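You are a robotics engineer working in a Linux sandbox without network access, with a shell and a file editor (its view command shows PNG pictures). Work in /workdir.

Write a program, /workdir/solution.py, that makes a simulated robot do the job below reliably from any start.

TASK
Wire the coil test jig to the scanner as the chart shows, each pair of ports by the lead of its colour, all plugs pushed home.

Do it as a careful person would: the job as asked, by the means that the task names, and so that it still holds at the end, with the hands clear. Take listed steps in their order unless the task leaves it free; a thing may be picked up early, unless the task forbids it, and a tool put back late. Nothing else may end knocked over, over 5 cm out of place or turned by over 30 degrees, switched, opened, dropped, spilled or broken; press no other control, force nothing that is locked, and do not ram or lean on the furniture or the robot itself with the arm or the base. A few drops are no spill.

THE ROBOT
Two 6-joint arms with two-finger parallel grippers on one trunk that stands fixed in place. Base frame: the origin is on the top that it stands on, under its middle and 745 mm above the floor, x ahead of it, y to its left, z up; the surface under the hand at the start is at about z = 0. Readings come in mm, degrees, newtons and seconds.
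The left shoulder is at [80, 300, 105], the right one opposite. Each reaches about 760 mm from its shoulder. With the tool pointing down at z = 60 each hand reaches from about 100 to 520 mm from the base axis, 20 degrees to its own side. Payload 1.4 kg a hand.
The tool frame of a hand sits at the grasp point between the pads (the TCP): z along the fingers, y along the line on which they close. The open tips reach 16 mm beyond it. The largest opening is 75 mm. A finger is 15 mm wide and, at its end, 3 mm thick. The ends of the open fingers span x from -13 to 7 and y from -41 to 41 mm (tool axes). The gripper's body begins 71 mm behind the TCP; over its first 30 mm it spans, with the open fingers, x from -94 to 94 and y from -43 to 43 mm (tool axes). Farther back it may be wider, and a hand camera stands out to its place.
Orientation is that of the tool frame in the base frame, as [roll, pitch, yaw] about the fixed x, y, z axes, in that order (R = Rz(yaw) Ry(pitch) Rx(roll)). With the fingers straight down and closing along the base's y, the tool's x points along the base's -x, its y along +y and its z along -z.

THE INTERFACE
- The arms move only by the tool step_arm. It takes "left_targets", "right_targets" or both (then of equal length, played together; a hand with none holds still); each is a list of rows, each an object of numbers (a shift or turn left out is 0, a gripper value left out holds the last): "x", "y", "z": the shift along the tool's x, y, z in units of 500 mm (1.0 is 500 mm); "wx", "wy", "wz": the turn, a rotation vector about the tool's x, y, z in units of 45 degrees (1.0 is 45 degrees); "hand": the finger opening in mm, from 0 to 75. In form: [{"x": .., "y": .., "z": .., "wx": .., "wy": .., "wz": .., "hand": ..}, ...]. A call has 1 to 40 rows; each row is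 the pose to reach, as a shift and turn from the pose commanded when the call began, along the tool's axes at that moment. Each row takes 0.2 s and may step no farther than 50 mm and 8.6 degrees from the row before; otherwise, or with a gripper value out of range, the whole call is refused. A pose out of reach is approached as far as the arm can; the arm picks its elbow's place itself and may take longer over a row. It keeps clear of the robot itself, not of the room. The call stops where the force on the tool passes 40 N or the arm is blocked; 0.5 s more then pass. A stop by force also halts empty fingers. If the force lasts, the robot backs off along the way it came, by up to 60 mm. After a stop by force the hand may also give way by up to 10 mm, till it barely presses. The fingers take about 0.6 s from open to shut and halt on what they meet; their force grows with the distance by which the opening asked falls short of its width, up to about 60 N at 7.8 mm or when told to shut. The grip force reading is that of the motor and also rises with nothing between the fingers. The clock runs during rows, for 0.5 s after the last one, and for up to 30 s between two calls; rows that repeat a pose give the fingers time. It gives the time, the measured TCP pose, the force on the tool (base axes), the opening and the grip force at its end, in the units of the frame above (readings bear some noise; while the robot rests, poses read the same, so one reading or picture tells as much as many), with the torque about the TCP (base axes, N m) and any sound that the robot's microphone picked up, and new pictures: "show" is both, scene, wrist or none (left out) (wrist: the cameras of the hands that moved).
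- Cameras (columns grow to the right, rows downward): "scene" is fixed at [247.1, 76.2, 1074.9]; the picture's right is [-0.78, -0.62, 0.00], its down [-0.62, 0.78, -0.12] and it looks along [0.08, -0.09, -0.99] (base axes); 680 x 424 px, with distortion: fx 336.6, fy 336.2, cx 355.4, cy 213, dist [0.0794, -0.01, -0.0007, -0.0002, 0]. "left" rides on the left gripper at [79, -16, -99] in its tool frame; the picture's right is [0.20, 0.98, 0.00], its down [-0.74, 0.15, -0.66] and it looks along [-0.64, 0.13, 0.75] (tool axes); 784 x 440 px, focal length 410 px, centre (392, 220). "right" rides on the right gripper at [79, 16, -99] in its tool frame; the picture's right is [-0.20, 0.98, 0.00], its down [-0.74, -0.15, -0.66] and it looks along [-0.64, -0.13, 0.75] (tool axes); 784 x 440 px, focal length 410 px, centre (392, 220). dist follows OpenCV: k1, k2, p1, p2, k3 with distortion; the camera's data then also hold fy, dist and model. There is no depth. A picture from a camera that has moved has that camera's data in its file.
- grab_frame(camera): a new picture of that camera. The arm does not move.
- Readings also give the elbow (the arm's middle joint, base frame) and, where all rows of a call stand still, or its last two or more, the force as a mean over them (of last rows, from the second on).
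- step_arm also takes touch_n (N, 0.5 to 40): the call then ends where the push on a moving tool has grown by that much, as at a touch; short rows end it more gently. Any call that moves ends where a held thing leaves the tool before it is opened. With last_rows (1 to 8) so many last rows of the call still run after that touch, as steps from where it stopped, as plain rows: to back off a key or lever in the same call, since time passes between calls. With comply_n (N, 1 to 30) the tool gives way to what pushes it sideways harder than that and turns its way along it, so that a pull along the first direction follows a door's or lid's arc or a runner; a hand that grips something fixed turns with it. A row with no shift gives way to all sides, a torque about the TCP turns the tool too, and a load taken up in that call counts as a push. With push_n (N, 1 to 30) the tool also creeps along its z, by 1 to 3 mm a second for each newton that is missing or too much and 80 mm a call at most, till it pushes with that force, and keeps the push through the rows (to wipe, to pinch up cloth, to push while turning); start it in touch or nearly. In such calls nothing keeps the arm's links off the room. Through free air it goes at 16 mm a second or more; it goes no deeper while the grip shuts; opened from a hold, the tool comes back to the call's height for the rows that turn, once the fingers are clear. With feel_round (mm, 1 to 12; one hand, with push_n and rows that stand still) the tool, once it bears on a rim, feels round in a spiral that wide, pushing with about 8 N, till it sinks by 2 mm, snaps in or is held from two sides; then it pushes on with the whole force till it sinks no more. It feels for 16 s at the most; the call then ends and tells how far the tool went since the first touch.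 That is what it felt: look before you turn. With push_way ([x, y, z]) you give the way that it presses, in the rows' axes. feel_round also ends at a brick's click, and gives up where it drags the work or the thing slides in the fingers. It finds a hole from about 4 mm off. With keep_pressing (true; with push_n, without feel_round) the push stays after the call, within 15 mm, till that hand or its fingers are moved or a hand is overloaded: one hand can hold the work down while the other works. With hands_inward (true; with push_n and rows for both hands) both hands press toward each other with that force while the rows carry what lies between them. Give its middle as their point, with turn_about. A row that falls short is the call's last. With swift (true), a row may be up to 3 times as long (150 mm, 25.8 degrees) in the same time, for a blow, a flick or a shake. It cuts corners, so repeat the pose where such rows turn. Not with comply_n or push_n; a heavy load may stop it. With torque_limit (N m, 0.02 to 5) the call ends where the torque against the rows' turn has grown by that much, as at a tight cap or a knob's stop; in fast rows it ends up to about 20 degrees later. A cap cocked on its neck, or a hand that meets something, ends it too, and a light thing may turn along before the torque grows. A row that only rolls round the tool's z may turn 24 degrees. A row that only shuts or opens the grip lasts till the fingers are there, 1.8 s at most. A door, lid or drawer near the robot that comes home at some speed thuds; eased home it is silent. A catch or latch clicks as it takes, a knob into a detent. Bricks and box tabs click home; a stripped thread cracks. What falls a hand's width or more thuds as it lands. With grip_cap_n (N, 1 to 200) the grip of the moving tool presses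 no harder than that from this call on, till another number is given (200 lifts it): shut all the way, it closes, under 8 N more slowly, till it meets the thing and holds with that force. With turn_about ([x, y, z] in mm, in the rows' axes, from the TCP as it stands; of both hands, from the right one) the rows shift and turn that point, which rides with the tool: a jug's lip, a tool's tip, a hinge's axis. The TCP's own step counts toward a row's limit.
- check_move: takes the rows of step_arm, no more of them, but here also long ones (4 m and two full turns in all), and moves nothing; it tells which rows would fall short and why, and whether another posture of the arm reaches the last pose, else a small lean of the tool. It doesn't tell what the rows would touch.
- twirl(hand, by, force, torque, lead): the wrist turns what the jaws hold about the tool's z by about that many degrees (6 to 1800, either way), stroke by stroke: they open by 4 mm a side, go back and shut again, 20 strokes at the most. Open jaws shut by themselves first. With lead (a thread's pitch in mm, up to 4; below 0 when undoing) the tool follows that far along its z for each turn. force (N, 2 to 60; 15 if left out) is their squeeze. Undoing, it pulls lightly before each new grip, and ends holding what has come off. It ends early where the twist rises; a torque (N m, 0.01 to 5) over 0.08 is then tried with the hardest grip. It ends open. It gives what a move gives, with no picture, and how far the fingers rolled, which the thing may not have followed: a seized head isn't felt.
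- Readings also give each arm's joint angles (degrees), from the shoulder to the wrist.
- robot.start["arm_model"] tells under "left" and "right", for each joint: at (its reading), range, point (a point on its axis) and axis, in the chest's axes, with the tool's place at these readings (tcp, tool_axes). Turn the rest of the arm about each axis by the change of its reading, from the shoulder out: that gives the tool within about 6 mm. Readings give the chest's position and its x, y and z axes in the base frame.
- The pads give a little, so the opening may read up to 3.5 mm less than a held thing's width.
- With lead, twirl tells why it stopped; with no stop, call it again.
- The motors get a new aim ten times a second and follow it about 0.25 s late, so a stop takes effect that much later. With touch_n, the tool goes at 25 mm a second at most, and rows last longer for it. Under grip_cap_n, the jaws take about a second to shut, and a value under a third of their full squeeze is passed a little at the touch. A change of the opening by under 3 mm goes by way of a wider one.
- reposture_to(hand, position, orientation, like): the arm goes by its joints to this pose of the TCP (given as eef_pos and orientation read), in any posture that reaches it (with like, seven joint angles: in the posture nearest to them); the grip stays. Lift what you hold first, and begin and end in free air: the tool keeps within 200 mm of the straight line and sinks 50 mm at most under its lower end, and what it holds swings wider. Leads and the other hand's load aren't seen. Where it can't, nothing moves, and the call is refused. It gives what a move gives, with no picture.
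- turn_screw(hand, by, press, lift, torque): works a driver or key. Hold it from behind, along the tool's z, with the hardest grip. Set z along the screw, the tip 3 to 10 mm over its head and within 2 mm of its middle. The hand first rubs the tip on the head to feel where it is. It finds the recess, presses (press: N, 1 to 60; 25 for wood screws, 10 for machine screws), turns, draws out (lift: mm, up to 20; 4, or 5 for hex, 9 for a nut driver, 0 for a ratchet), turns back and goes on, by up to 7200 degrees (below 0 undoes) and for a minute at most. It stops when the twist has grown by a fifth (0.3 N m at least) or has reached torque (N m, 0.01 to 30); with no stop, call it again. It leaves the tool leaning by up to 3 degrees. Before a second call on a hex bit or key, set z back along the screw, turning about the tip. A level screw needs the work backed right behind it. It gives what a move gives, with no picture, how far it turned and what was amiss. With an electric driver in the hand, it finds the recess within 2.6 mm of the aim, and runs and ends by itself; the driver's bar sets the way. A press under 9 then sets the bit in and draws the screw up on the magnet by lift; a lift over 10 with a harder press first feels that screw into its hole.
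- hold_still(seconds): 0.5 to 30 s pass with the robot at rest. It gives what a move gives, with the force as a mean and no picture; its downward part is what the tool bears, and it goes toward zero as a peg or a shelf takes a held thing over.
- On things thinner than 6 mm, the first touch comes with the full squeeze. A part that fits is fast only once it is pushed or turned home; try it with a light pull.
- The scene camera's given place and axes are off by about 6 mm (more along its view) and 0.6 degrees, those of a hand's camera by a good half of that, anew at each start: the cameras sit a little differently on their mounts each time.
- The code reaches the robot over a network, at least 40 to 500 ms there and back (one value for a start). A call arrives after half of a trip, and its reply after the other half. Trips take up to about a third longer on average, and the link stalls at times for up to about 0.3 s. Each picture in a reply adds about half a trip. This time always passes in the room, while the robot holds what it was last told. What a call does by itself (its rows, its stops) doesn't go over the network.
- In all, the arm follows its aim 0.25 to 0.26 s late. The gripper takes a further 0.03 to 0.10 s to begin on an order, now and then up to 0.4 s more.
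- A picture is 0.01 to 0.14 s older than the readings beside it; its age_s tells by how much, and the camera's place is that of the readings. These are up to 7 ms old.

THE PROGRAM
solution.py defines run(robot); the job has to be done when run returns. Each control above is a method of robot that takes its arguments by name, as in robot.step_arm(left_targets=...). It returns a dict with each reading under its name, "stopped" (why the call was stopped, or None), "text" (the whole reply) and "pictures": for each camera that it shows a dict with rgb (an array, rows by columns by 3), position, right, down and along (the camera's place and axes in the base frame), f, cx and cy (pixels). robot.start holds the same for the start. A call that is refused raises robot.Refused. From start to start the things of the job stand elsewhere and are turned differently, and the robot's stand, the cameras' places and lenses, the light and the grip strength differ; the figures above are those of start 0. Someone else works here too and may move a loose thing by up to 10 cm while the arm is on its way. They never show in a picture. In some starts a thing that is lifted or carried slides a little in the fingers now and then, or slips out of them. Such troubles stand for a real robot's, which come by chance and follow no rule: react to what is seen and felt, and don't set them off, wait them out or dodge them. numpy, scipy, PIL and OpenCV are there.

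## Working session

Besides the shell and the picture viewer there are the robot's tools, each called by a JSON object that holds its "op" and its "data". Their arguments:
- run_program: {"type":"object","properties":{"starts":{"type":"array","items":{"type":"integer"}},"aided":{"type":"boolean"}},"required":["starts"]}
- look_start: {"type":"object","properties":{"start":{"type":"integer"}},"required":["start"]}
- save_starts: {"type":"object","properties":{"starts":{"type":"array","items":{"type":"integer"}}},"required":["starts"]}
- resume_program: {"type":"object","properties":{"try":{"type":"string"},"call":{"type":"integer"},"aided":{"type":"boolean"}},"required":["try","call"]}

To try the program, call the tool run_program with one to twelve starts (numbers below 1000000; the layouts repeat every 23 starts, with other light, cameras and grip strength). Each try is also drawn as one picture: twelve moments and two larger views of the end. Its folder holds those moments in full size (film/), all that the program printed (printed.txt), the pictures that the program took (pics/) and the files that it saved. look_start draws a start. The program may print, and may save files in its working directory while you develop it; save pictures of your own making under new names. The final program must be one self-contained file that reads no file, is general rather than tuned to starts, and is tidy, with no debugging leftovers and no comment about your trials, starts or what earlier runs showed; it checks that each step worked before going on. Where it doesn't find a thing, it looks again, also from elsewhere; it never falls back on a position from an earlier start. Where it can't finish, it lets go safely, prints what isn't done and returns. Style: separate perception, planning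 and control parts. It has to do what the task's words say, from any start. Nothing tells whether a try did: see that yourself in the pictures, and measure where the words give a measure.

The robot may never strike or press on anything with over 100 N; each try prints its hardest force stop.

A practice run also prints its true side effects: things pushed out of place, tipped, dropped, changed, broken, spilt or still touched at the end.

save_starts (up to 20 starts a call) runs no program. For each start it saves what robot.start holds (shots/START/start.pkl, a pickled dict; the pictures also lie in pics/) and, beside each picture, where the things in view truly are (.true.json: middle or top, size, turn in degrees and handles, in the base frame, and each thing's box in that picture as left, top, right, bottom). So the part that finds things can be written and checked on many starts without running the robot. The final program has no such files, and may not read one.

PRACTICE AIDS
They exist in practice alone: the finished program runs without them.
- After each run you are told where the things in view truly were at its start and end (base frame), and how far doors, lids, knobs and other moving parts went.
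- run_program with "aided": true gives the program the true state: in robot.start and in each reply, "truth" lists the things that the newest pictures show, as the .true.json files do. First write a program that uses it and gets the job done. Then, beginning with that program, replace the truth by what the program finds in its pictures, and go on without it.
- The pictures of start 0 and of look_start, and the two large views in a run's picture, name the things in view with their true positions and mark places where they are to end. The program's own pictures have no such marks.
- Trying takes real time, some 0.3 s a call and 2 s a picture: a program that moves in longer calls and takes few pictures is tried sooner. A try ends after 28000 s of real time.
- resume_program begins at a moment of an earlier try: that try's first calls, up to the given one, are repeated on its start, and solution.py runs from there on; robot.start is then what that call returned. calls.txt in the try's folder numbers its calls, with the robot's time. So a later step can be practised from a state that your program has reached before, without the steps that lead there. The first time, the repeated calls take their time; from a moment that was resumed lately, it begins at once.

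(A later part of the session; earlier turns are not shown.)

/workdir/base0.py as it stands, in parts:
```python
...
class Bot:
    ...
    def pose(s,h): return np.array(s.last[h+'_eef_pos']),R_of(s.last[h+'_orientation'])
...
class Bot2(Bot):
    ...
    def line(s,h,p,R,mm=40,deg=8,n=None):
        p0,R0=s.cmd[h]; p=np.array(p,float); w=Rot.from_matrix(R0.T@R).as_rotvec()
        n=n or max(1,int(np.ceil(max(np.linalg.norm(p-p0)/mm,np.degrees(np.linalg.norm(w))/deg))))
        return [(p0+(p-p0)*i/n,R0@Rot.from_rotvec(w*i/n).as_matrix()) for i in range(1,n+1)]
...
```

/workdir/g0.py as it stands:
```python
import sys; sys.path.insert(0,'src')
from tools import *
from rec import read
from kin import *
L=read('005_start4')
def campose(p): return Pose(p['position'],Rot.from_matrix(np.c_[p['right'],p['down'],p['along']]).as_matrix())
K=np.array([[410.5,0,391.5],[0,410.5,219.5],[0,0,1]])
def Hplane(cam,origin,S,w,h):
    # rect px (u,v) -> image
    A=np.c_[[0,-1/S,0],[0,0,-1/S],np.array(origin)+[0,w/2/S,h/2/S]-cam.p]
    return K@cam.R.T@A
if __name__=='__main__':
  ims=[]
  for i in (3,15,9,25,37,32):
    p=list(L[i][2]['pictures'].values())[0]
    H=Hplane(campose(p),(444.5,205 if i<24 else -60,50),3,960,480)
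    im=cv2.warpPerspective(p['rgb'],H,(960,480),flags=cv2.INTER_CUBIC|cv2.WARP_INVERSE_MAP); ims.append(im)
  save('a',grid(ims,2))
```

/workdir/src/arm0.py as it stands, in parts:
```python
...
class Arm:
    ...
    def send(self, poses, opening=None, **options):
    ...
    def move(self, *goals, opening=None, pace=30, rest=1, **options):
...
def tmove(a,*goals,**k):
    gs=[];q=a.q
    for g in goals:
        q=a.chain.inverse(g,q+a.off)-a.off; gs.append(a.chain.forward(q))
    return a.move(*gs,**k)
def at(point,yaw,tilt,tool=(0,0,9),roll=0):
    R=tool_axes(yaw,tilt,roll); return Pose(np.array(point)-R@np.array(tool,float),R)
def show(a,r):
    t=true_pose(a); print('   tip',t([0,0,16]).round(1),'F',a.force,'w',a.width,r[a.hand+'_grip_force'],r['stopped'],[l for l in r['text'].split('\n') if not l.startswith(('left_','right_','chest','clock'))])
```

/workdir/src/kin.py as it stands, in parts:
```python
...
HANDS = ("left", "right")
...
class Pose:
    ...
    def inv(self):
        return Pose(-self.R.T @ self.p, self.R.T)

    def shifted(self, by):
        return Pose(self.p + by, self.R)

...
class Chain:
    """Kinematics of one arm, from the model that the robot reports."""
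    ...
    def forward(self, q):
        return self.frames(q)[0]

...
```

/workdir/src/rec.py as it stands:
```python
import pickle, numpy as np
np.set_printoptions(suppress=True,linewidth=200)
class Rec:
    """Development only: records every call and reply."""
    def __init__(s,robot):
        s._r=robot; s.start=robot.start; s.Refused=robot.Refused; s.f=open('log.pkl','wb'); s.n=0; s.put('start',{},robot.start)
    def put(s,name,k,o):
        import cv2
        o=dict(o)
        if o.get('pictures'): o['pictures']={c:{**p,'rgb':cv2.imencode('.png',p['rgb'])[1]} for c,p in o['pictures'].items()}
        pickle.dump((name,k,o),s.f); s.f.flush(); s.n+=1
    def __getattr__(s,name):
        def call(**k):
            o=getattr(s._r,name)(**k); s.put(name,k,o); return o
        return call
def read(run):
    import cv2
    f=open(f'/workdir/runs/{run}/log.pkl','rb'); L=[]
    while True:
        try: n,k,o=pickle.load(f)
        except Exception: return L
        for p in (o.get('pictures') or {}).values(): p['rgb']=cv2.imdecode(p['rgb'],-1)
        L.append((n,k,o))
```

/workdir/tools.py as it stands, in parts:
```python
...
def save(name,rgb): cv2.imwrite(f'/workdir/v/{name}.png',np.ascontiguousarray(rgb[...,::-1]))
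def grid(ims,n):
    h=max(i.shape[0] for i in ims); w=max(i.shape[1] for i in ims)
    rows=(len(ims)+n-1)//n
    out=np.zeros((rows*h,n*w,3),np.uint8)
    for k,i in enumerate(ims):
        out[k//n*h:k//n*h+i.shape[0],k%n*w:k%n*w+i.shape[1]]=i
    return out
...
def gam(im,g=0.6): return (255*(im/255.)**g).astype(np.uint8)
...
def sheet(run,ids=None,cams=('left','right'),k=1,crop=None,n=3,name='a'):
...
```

{"op": "run_program", "data": {"starts": [4], "aided": true}}

```text
start 4: the program ran to its end; ended at 19 s after 8 calls; force stops 0; side effects: none; picture: runs/008_start4/film.png
truly, at the start (base frame, mm): coil scanner middle [497.0, -60.0, 58.0], turned -90.0 degrees; red lead middle [376.0, -35.0, 5.0]; red plug middle [310.0, 89.0, 6.0], turned 38.0 degrees; red plug middle [335.0, 102.0, 6.0], turned 29.0 degrees; yellow lead middle [290.0, -196.0, 2.0]; yellow plug middle [357.0, -68.0, 6.0], turned 137.0 degrees; yellow plug middle [380.0, -84.0, 6.0], turned 144.0 degrees; blue lead middle [233.0, 267.0, 4.0]; blue plug middle [164.0, 137.0, 6.0], turned -31.0 degrees; blue plug middle [143.0, 159.0, 6.0], turned -33.0 degrees; green lead middle [404.0, 279.0, 2.0]; green plug middle [412.0, 136.0, 6.0], turned -174.0 degrees; green plug middle [384.0, 137.0, 6.0], turned -6.0 degrees; orange lead middle [247.0, 318.0, 3.0]; orange plug middle [271.0, 175.0, 6.0], turned 178.0 degrees; orange plug middle [242.0, 177.0, 6.0], turned 4.0 degrees
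truly, at the end (base frame, mm): coil scanner middle [497.0, -60.0, 58.0], turned -90.0 degrees; red lead middle [376.0, -35.0, 5.0]; red plug middle [310.0, 89.0, 6.0], turned 38.0 degrees; red plug middle [335.0, 102.0, 6.0], turned 29.0 degrees; yellow lead middle [290.0, -196.0, 2.0]; blue lead middle [233.0, 267.0, 4.0]; blue plug middle [164.0, 137.0, 6.0], turned -31.0 degrees; blue plug middle [143.0, 159.0, 6.0], turned -33.0 degrees; green lead middle [404.0, 279.0, 2.0]; green plug middle [412.0, 136.0, 6.0], turned -174.0 degrees; orange lead middle [247.0, 318.0, 3.0]; orange plug middle [271.0, 175.0, 6.0], turned 178.0 degrees; orange plug middle [242.0, 177.0, 6.0], turned 4.0 degrees; purple lead middle [344.0, 321.0, 2.0]; purple plug middle [333.0, 178.0, 6.0], turned 169.0 degrees; purple plug middle [305.0, 183.0, 6.0], turned -14.0 degrees
left 3.2 goal [330.2 121.3 172.1] err [-2.2 -1.  -1.7] [ 0.4  0.4 -0.7] dq [ 0.37  0.11  0.15  0.19 -0.09 -0.28] F [-2.6  2.  -2.9] w 12.0 None
right 8.2 goal [285.  -50.1 280.2] err [ 1.7  0.6 -3.7] [-0.4  0.4 -0.2] dq [ 0.02  0.49  0.17 -0.11  0.21  0.05] F [-2.5 -0.6 -2.8] w 0.0 None
   tip [335.7 129.  154.4] F [-2.6  2.  -2.9] w 12.0 0.1 None ["left joints allow a turn about the tool's z of: [160.0, -80.0]"]
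left 10.5 goal [330.2 121.3 172.1] err [1.6 0.5 3.3] [-0.4 -0.7  0.3] dq [-0.16 -0.4  -0.14 -0.26  0.17  0.05] F [ 0.2 -0.5 -1.1] w 74.9 None
left 15.6 goal [330.3 122.7 172. ] err [-0.1  1.6 -1.4] [0.4 0.5 0.6] dq [-0.16  0.17  0.04  0.16  0.23  0.46] F [-3.  -0.6 -3. ] w 74.9 None
left 17.8 goal [330.3 122.7 172. ] err [-0.5 -1.3 -0.3] [-0.  -0.  -0.4] dq [ 0.22  0.06  0.02 -0.05 -0.07 -0.16] F [ 0.7  0.3 -1.5] w 24.0 None
```

```bash
cd /workdir; cat > g4.py <<'E'
from tools import *
from kin import *
from g0 import campose
L=read('008_start4'); st=L[0][2]
off={'left':np.array([-0.84,0.44,-0.34,1.54,0.52,-0.88]),'right':np.array([-2.08,0.57,0.12,3.65,-2.36,0.38])}
ch={h:Chain(st['arm_model'][h],np.array([0,0,105.])) for h in HANDS}
def T(o,h): 
    q=np.array(o[h+'_joint angles'])[ch[h].used]; return ch[h].forward(q+off[h]),ch[h].forward(q)
ims=[];last=st
for n,k,o in L[1:]:
    if 'left_eef_pos' in o: last=o
    if 'right' in (o.get('pictures') or {}):
        p=o['pictures']['right']; t,r=T(last,'right'); cam=t@r.inv()@campose(p); tl=T(last,'left')[0]
        S=3;w,h=800,800
        ax=tl.R[:,0] if len(ims)<2 else tl.R[:,1]
        A=np.c_[-ax/S,tl.R[:,2]/S,tl.p+ax*w/2/S-tl.R[:,2]*220-cam.p]
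        K=np.array([[410.5,0,391.5],[0,410.5,219.5],[0,0,1]])
        im=gam(cv2.warpPerspective(p['rgb'],K@cam.R.T@A,(w,h),flags=cv2.INTER_CUBIC|cv2.WARP_INVERSE_MAP),.5)
        for g in range(-120,121,20): cv2.line(im,(400+g*S,0),(400+g*S,800),(255,0,0) if g==0 else (0,255,255),1)
        for g in range(-220,41,20): cv2.line(im,(0,660+g*S),(800,660+g*S),(255,0,0) if g==0 else (0,255,255),1)
        ims.append(im)
save('a',grid(ims,2))
E
python3 g4.py
```

```text
(no output)
```

View /workdir/v/a.png

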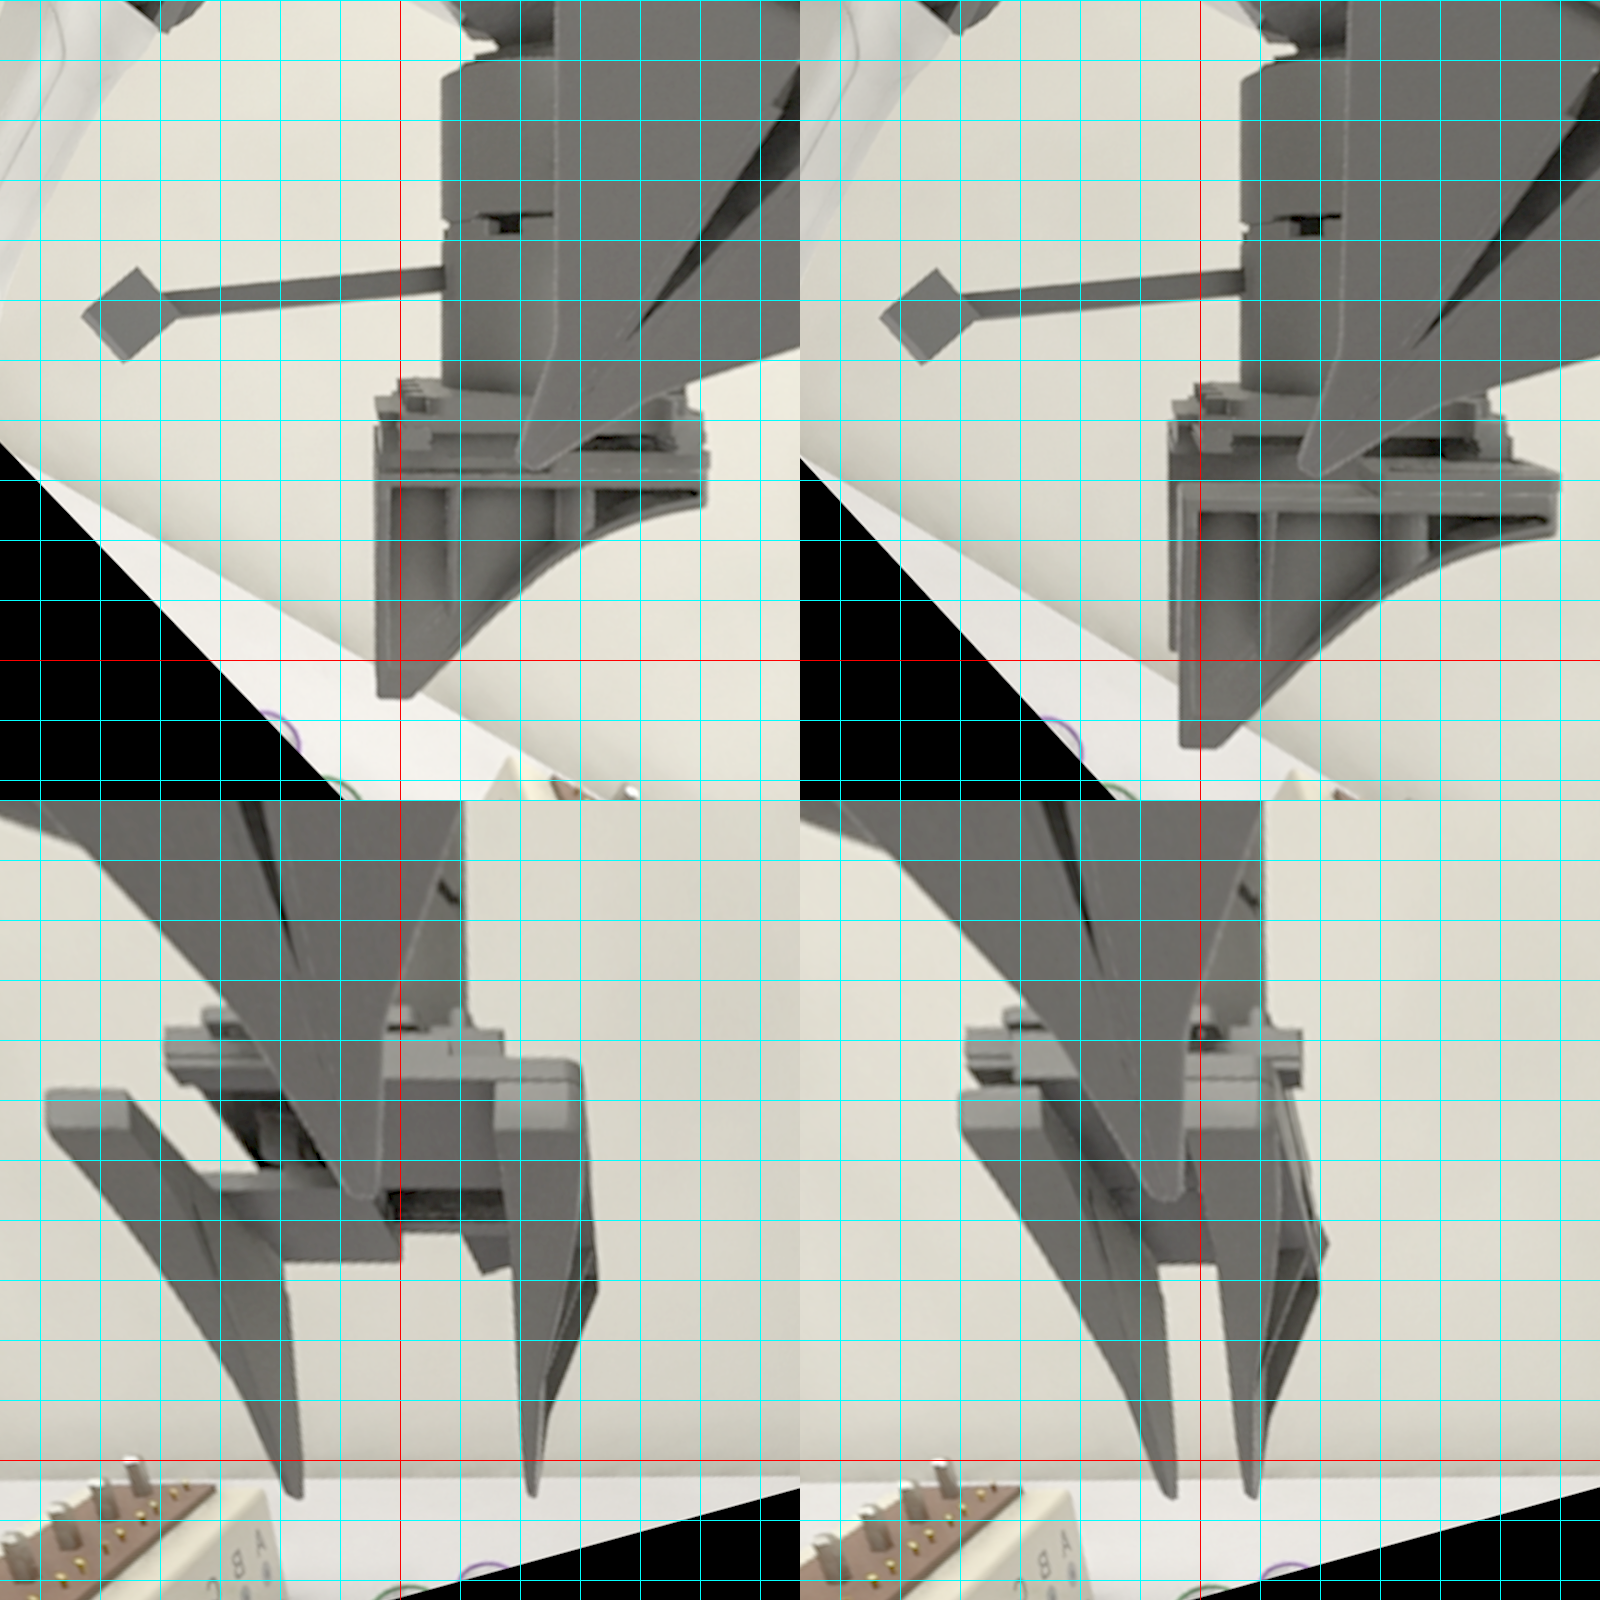

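```bash
cd /workdir; cat > solution.py <<'E'
import sys; sys.path.insert(0,'/workdir/src')
from arm0 import *
from rec import Rec
def tp(r): return max((t for t in r['truth'] if t['name']=='green plug'),key=lambda t:t['centre'][2])
def plug(r): return np.array(tp(r)['centre'])
def info(r):
    t=tp(r); print('   TRUE',t['centre'],t['yaw'],t['tilt'],t['foot_top_z'],[t['centre'] for t in r['truth'] if 'scanner' in t['name']],r['left_orientation'],r['left_torque'])
toe=(7,0,15)
def run(robot):
    robot=Rec(robot)
    a=Arm(robot,'left'); a.off=np.array([-0.84,0.44,-0.34,1.54,0.52,-0.88])
    tmove(a,at((330,250,150),-20,25),at((384,160,50),-90,42,toe),opening=24,show='wrist')
    for z in (20,6):
        r=tmove(a,at((384,147,z),-90,42,toe),show='wrist',pace=10); show(a,r)
    for k in range(4):
        r=a.send([a.command.shifted([0,0,-3])]*3,show='wrist'); show(a,r)
    r=a.send([a.command.shifted([0,0,4])]*4,opening=0,show='wrist'); show(a,r)
    r=a.send([a.command.shifted([0,0,10*i]) for i in range(1,6)],show='both'); show(a,r); info(r)
    r=tmove(a,at((330,120,60),-45,42,toe),at((400,44,36),0,42,toe),show='both'); info(r)
    for off in ([0,0,0],):
        for k in range(4):
            e=np.array([413,44,40])+off-plug(r)
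            if abs(e).max()<.6: break
            r=a.move(a.pose.shifted(e),show='wrist'); info(r)
        for k in range(9):
            r=a.move(a.pose.shifted([4,0,0]),show='wrist',pace=2) if k==0 else a.send([a.command.shifted([2.5*i,0,0]) for i in (1,2,2)],show='wrist'); show(a,r); info(r)
E
```

```text
(no output)
```

{"op": "run_program", "data": {"starts": [4], "aided": true}}

```text
start 4: the program ran to its end; ended at 48 s after 23 calls; force stops 0; side effects: green lead b is still touched; picture: runs/009_start4/film.png
truly, at the start (base frame, mm): coil scanner middle [497.0, -60.0, 58.0], turned -90.0 degrees; red lead middle [376.0, -35.0, 5.0]; red plug middle [310.0, 89.0, 6.0], turned 38.0 degrees; red plug middle [335.0, 102.0, 6.0], turned 29.0 degrees; yellow lead middle [290.0, -196.0, 2.0]; yellow plug middle [357.0, -68.0, 6.0], turned 137.0 degrees; yellow plug middle [380.0, -84.0, 6.0], turned 144.0 degrees; blue lead middle [233.0, 267.0, 4.0]; blue plug middle [164.0, 137.0, 6.0], turned -31.0 degrees; blue plug middle [143.0, 159.0, 6.0], turned -33.0 degrees; green lead middle [404.0, 279.0, 2.0]; green plug middle [412.0, 136.0, 6.0], turned -174.0 degrees; green plug middle [384.0, 137.0, 6.0], turned -6.0 degrees; orange lead middle [247.0, 318.0, 3.0]; orange plug middle [271.0, 175.0, 6.0], turned 178.0 degrees; orange plug middle [242.0, 177.0, 6.0], turned 4.0 degrees
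truly, at the end (base frame, mm): coil scanner middle [498.0, -60.0, 58.0], turned -90.0 degrees; red lead middle [376.0, -35.0, 5.0]; red plug middle [310.0, 89.0, 6.0], turned 38.0 degrees; yellow lead middle [290.0, -196.0, 2.0]; yellow plug middle [357.0, -68.0, 6.0], turned 137.0 degrees; yellow plug middle [380.0, -84.0, 6.0], turned 144.0 degrees; blue lead middle [233.0, 266.0, 4.0]; blue plug middle [164.0, 137.0, 6.0], turned -31.0 degrees; blue plug middle [143.0, 159.0, 6.0], turned -33.0 degrees; green lead middle [326.0, 157.0, 14.0]; green plug middle [448.0, 102.0, 6.0], turned -147.0 degrees; green plug middle [417.0, 46.0, 32.0], turned 134.0 degrees; orange lead middle [247.0, 315.0, 3.0]; orange plug middle [271.0, 175.0, 6.0], turned -179.0 degrees; orange plug middle [239.0, 170.0, 6.0], turned 5.0 degrees; purple lead middle [342.0, 322.0, 2.0]
-3.1  3.5 -1.4] w 10.8 None
   TRUE [411.0, 45.0, 38.0] 106.0 89 [31.0, 46.0] [[497.0, -60.0, 58.0]] [-179.1, 41.3, 179.1] [-0.03, -0.04, 0.03]
left 32.9 goal [404.5  40.2  52.1] err [-0.9  1.4 -1.7] [ 0.1  0.4 -0. ] dq [-0.16 -0.    0.23  0.1  -0.28 -0.04] F [-3.5  2.8 -1.3] w 10.8 None
   tip [415.2  51.7  34.9] F [-3.5  2.8 -1.3] w 10.8 55.5 None ["left joints allow a turn about the tool's z of: [160.0, -80.0]"]
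   TRUE [413.0, 46.0, 37.0] 111.0 88 [29.0, 44.0] [[497.0, -60.0, 58.0]] [-179.2, 40.9, 179.0] [0.03, 0.01, 0.05]
   tip [418.6  52.1  35.3] F [-4.9  4.   0.2] w 10.8 55.8 None ["left joints allow a turn about the tool's z of: [160.0, -80.0]"]
   TRUE [417.0, 46.0, 37.0] 111.0 88 [29.0, 44.0] [[498.0, -60.0, 58.0]] [-179.3, 40.9, 178.8] [-0.04, -0.09, 0.06]
   tip [418.8  52.4  35.4] F [-7.7  4.2  0.5] w 10.8 55.8 None ["left joints allow a turn about the tool's z of: [150.0, -80.0]"]
   TRUE [417.0, 46.0, 37.0] 118.0 87 [29.0, 45.0] [[498.0, -60.0, 58.0]] [-180.0, 40.0, 177.9] [-0.05, -0.13, 0.07]
   tip [419.2  52.8  35.4] F [-8.1  3.9  2. ] w 10.8 56.0 None ["left joints allow a turn about the tool's z of: [150.0, -80.0]"]
   TRUE [417.0, 46.0, 37.0] 120.0 87 [29.0, 45.0] [[498.0, -60.0, 58.0]] [179.3, 39.2, 177.0] [-0.01, -0.14, 0.11]
   tip [419.5  53.   34.9] F [-9.7  5.1  3. ] w 10.8 56.6 None ["left joints allow a turn about the tool's z of: [150.0, -80.0]"]
   TRUE [417.0, 46.0, 37.0] 124.0 86 [28.0, 45.0] [[498.0, -60.0, 58.0]] [179.1, 38.4, 176.4] [-0.02, -0.13, 0.06]
   tip [419.7  53.4  34. ] F [-10.2   4.3   3.8] w 10.8 55.9 None ["left joints allow a turn about the tool's z of: [150.0, -80.0]"]
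   TRUE [417.0, 46.0, 36.0] 127.0 85 [27.0, 45.0] [[498.0, -60.0, 58.0]] [178.6, 37.5, 175.7] [0.0, -0.18, 0.05]
   tip [420.2  53.1  32.9] F [-12.5   4.2   4.7] w 10.8 55.8 None ["left joints allow a turn about the tool's z of: [150.0, -80.0]"]
   TRUE [417.0, 46.0, 35.0] 130.0 84 [25.0, 45.0] [[498.0, -60.0, 58.0]] [178.3, 36.5, 175.1] [-0.01, -0.16, 0.11]
   tip [420.3  53.2  31.7] F [-13.3   3.3   4.7] w 10.8 56.0 None ["left joints allow a turn about the tool's z of: [150.0, -80.0]"]
   TRUE [417.0, 46.0, 34.0] 132.0 84 [24.0, 44.0] [[498.0, -60.0, 58.0]] [178.2, 35.7, 174.7] [0.0, -0.17, 0.1]
   tip [420.6  53.1  30.4] F [-13.8   4.5   5.6] w 10.8 56.1 None ["left joints allow a turn about the tool's z of: [150.0, -90.0]"]
   TRUE [417.0, 46.0, 33.0] 134.0 83 [22.0, 43.0] [[498.0, -60.0, 58.0]] [177.9, 34.7, 174.2] [0.0, -0.16, 0.08]
```

```bash
cd /workdir; cat runs/009_start4/printed.txt | sed 's/"left joints allow[^"]*"//' | cut -c1-190;  python3 -c "
from tools import *
sheet('009_start4',k=1.3,crop=(270,150,520,380),n=6)
"
```

```text
left 4.6 goal [385.4 157.9  68.2] err [-2.1 -0.3 -1.7] [0.6 0.7 0.1] dq [ 0.34  0.18 -0.06  0.39  0.53  0.44] F [-4.6 -0.5 -1.2] w 24.5 None
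left 6.8 goal [385.2 144.7  38.4] err [-2.4 -1.1 -1.6] [ 0.2  0.7 -0.2] dq [ 0.27  0.27 -0.07  0.43  0.02  0.09] F [0.4 0.5 2.4] w 24.5 None
   tip [381.4 140.   22.4] F [0.4 0.5 2.4] w 24.5 0.1 None []
left 8.6 goal [385.2 144.7  24.4] err [-1.6  1.4 -2.4] [0.2 0.5 0.2] dq [-0.13  0.14  0.34 -0.04  0.06  0.07] F [ 0.4 -0.8  1.8] w 24.5 None
   tip [382.3 142.5   7.6] F [ 0.4 -0.8  1.8] w 24.5 0.1 None []
   tip [382.9 142.6   4.9] F [-0.4 -0.4  2.2] w 24.5 0.0 None []
   tip [383.1 142.7   3.9] F [-0.3  0.7  3.5] w 24.5 0.4 None []
   tip [383.1 142.7   3.8] F [-0.4  1.   5.7] w 24.7 0.0 None []
   tip [382.9 142.3   3.5] F [0.1 1.5 7.9] w 24.7 0.6 None []
   tip [382.6 142.2   4. ] F [-1.5  0.3  6.2] w 10.8 56.1 None []
   tip [378.7 142.1  32. ] F [-0.9  0.4 -1.8] w 10.8 56.0 None []
   TRUE [380.0, 138.0, 33.0] 129.0 90 [27.0, 39.0] [[497.0, -60.0, 58.0]] [-178.4, 43.1, 91.1] [-0.05, -0.05, 0.0]
left 24.6 goal [393.5  34.1  55.2] err [-2.8 -1.3 -2.2] [ 0.3  0.3 -0.8] dq [ 0.32  0.04  0.33 -0.17 -0.3  -0.48] F [-2.3  3.7 -0.9] w 10.8 None
   TRUE [402.0, 39.0, 39.0] 88.0 90 [33.0, 46.0] [[497.0, -60.0, 58.0]] [-177.6, 42.5, -179.7] [-0.05, 0.0, -0.04]
left 26.4 goal [401.7  37.8  54. ] err [ 0.9  1.4 -1.2] [0.1 0.3 0.2] dq [-0.26  0.26 -0.21  0.29 -0.1   0.04] F [-3.5  1.7 -0.1] w 10.8 None
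   TRUE [413.0, 44.0, 39.0] 96.0 90 [32.0, 46.0] [[497.0, -60.0, 58.0]] [-177.8, 42.2, -179.6] [0.0, 0.01, 0.03]
left 28.0 goal [402.6  39.2  53.8] err [-1.9  0.6 -1. ] [ 0.3  0.3 -0.1] dq [ 0.12 -0.05  0.12  0.34 -0.01 -0.01] F [-1.9  1.3 -2.2] w 10.8 None
   TRUE [411.0, 45.0, 38.0] 102.0 89 [31.0, 45.0] [[497.0, -60.0, 58.0]] [-178.2, 41.9, 180.0] [-0.07, -0.03, -0.02]
left 29.6 goal [402.7  38.8  54.8] err [-1.3  1.7 -1.1] [ 0.3  0.2 -0.1] dq [-0.04 -0.16  0.36  0.06 -0.03 -0.21] F [-3.3  1.9 -1.2] w 10.8 None
   TRUE [412.0, 45.0, 40.0] 102.0 89 [33.0, 47.0] [[497.0, -60.0, 58.0]] [-178.6, 41.7, 179.6] [-0.04, -0.05, 0.08]
left 31.1 goal [402.4  39.5  53.7] err [-1.9  0.7 -1.6] [ 0.4  0.4 -0.2] dq [ 0.1   0.06  0.09  0.38 -0.04 -0.06] F [-3.1  3.5 -1.4] w 10.8 None
   TRUE [411.0, 45.0, 38.0] 106.0 89 [31.0, 46.0] [[497.0, -60.0, 58.0]] [-179.1, 41.3, 179.1] [-0.03, -0.04, 0.03]
left 32.9 goal [404.5  40.2  52.1] err [-0.9  1.4 -1.7] [ 0.1  0.4 -0. ] dq [-0.16 -0.    0.23  0.1  -0.28 -0.04] F [-3.5  2.8 -1.3] w 10.8 None
   tip [415.2  51.7  34.9] F [-3.5  2.8 -1.3] w 10.8 55.5 None []
   TRUE [413.0, 46.0, 37.0] 111.0 88 [29.0, 44.0] [[497.0, -60.0, 58.0]] [-179.2, 40.9, 179.0] [0.03, 0.01, 0.05]
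   tip [418.6  52.1  35.3] F [-4.9  4.   0.2] w 10.8 55.8 None []
   TRUE [417.0, 46.0, 37.0] 111.0 88 [29.0, 44.0] [[498.0, -60.0, 58.0]] [-179.3, 40.9, 178.8] [-0.04, -0.09, 0.06]
   tip [418.8  52.4  35.4] F [-7.7  4.2  0.5] w 10.8 55.8 None []
   TRUE [417.0, 46.0, 37.0] 118.0 87 [29.0, 45.0] [[498.0, -60.0, 58.0]] [-180.0, 40.0, 177.9] [-0.05, -0.13, 0.07]
   tip [419.2  52.8  35.4] F [-8.1  3.9  2. ] w 10.8 56.0 None []
   TRUE [417.0, 46.0, 37.0] 120.0 87 [29.0, 45.0] [[498.0, -60.0, 58.0]] [179.3, 39.2, 177.0] [-0.01, -0.14, 0.11]
   tip [419.5  53.   34.9] F [-9.7  5.1  3. ] w 10.8 56.6 None []
   TRUE [417.0, 46.0, 37.0] 124.0 86 [28.0, 45.0] [[498.0, -60.0, 58.0]] [179.1, 38.4, 176.4] [-0.02, -0.13, 0.06]
   tip [419.7  53.4  34. ] F [-10.2   4.3   3.8] w 10.8 55.9 None []
   TRUE [417.0, 46.0, 36.0] 127.0 85 [27.0, 45.0] [[498.0, -60.0, 58.0]] [178.6, 37.5, 175.7] [0.0, -0.18, 0.05]
   tip [420.2  53.1  32.9] F [-12.5   4.2   4.7] w 10.8 55.8 None []
   TRUE [417.0, 46.0, 35.0] 130.0 84 [25.0, 45.0] [[498.0, -60.0, 58.0]] [178.3, 36.5, 175.1] [-0.01, -0.16, 0.11]
   tip [420.3  53.2  31.7] F [-13.3   3.3   4.7] w 10.8 56.0 None []
   TRUE [417.0, 46.0, 34.0] 132.0 84 [24.0, 44.0] [[498.0, -60.0, 58.0]] [178.2, 35.7, 174.7] [0.0, -0.17, 0.1]
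   tip [420.6  53.1  30.4] F [-13.8   4.5   5.6] w 10.8 56.1 None []
   TRUE [417.0, 46.0, 33.0] 134.0 83 [22.0, 43.0] [[498.0, -60.0, 58.0]] [177.9, 34.7, 174.2] [0.0, -0.16, 0.08]
```

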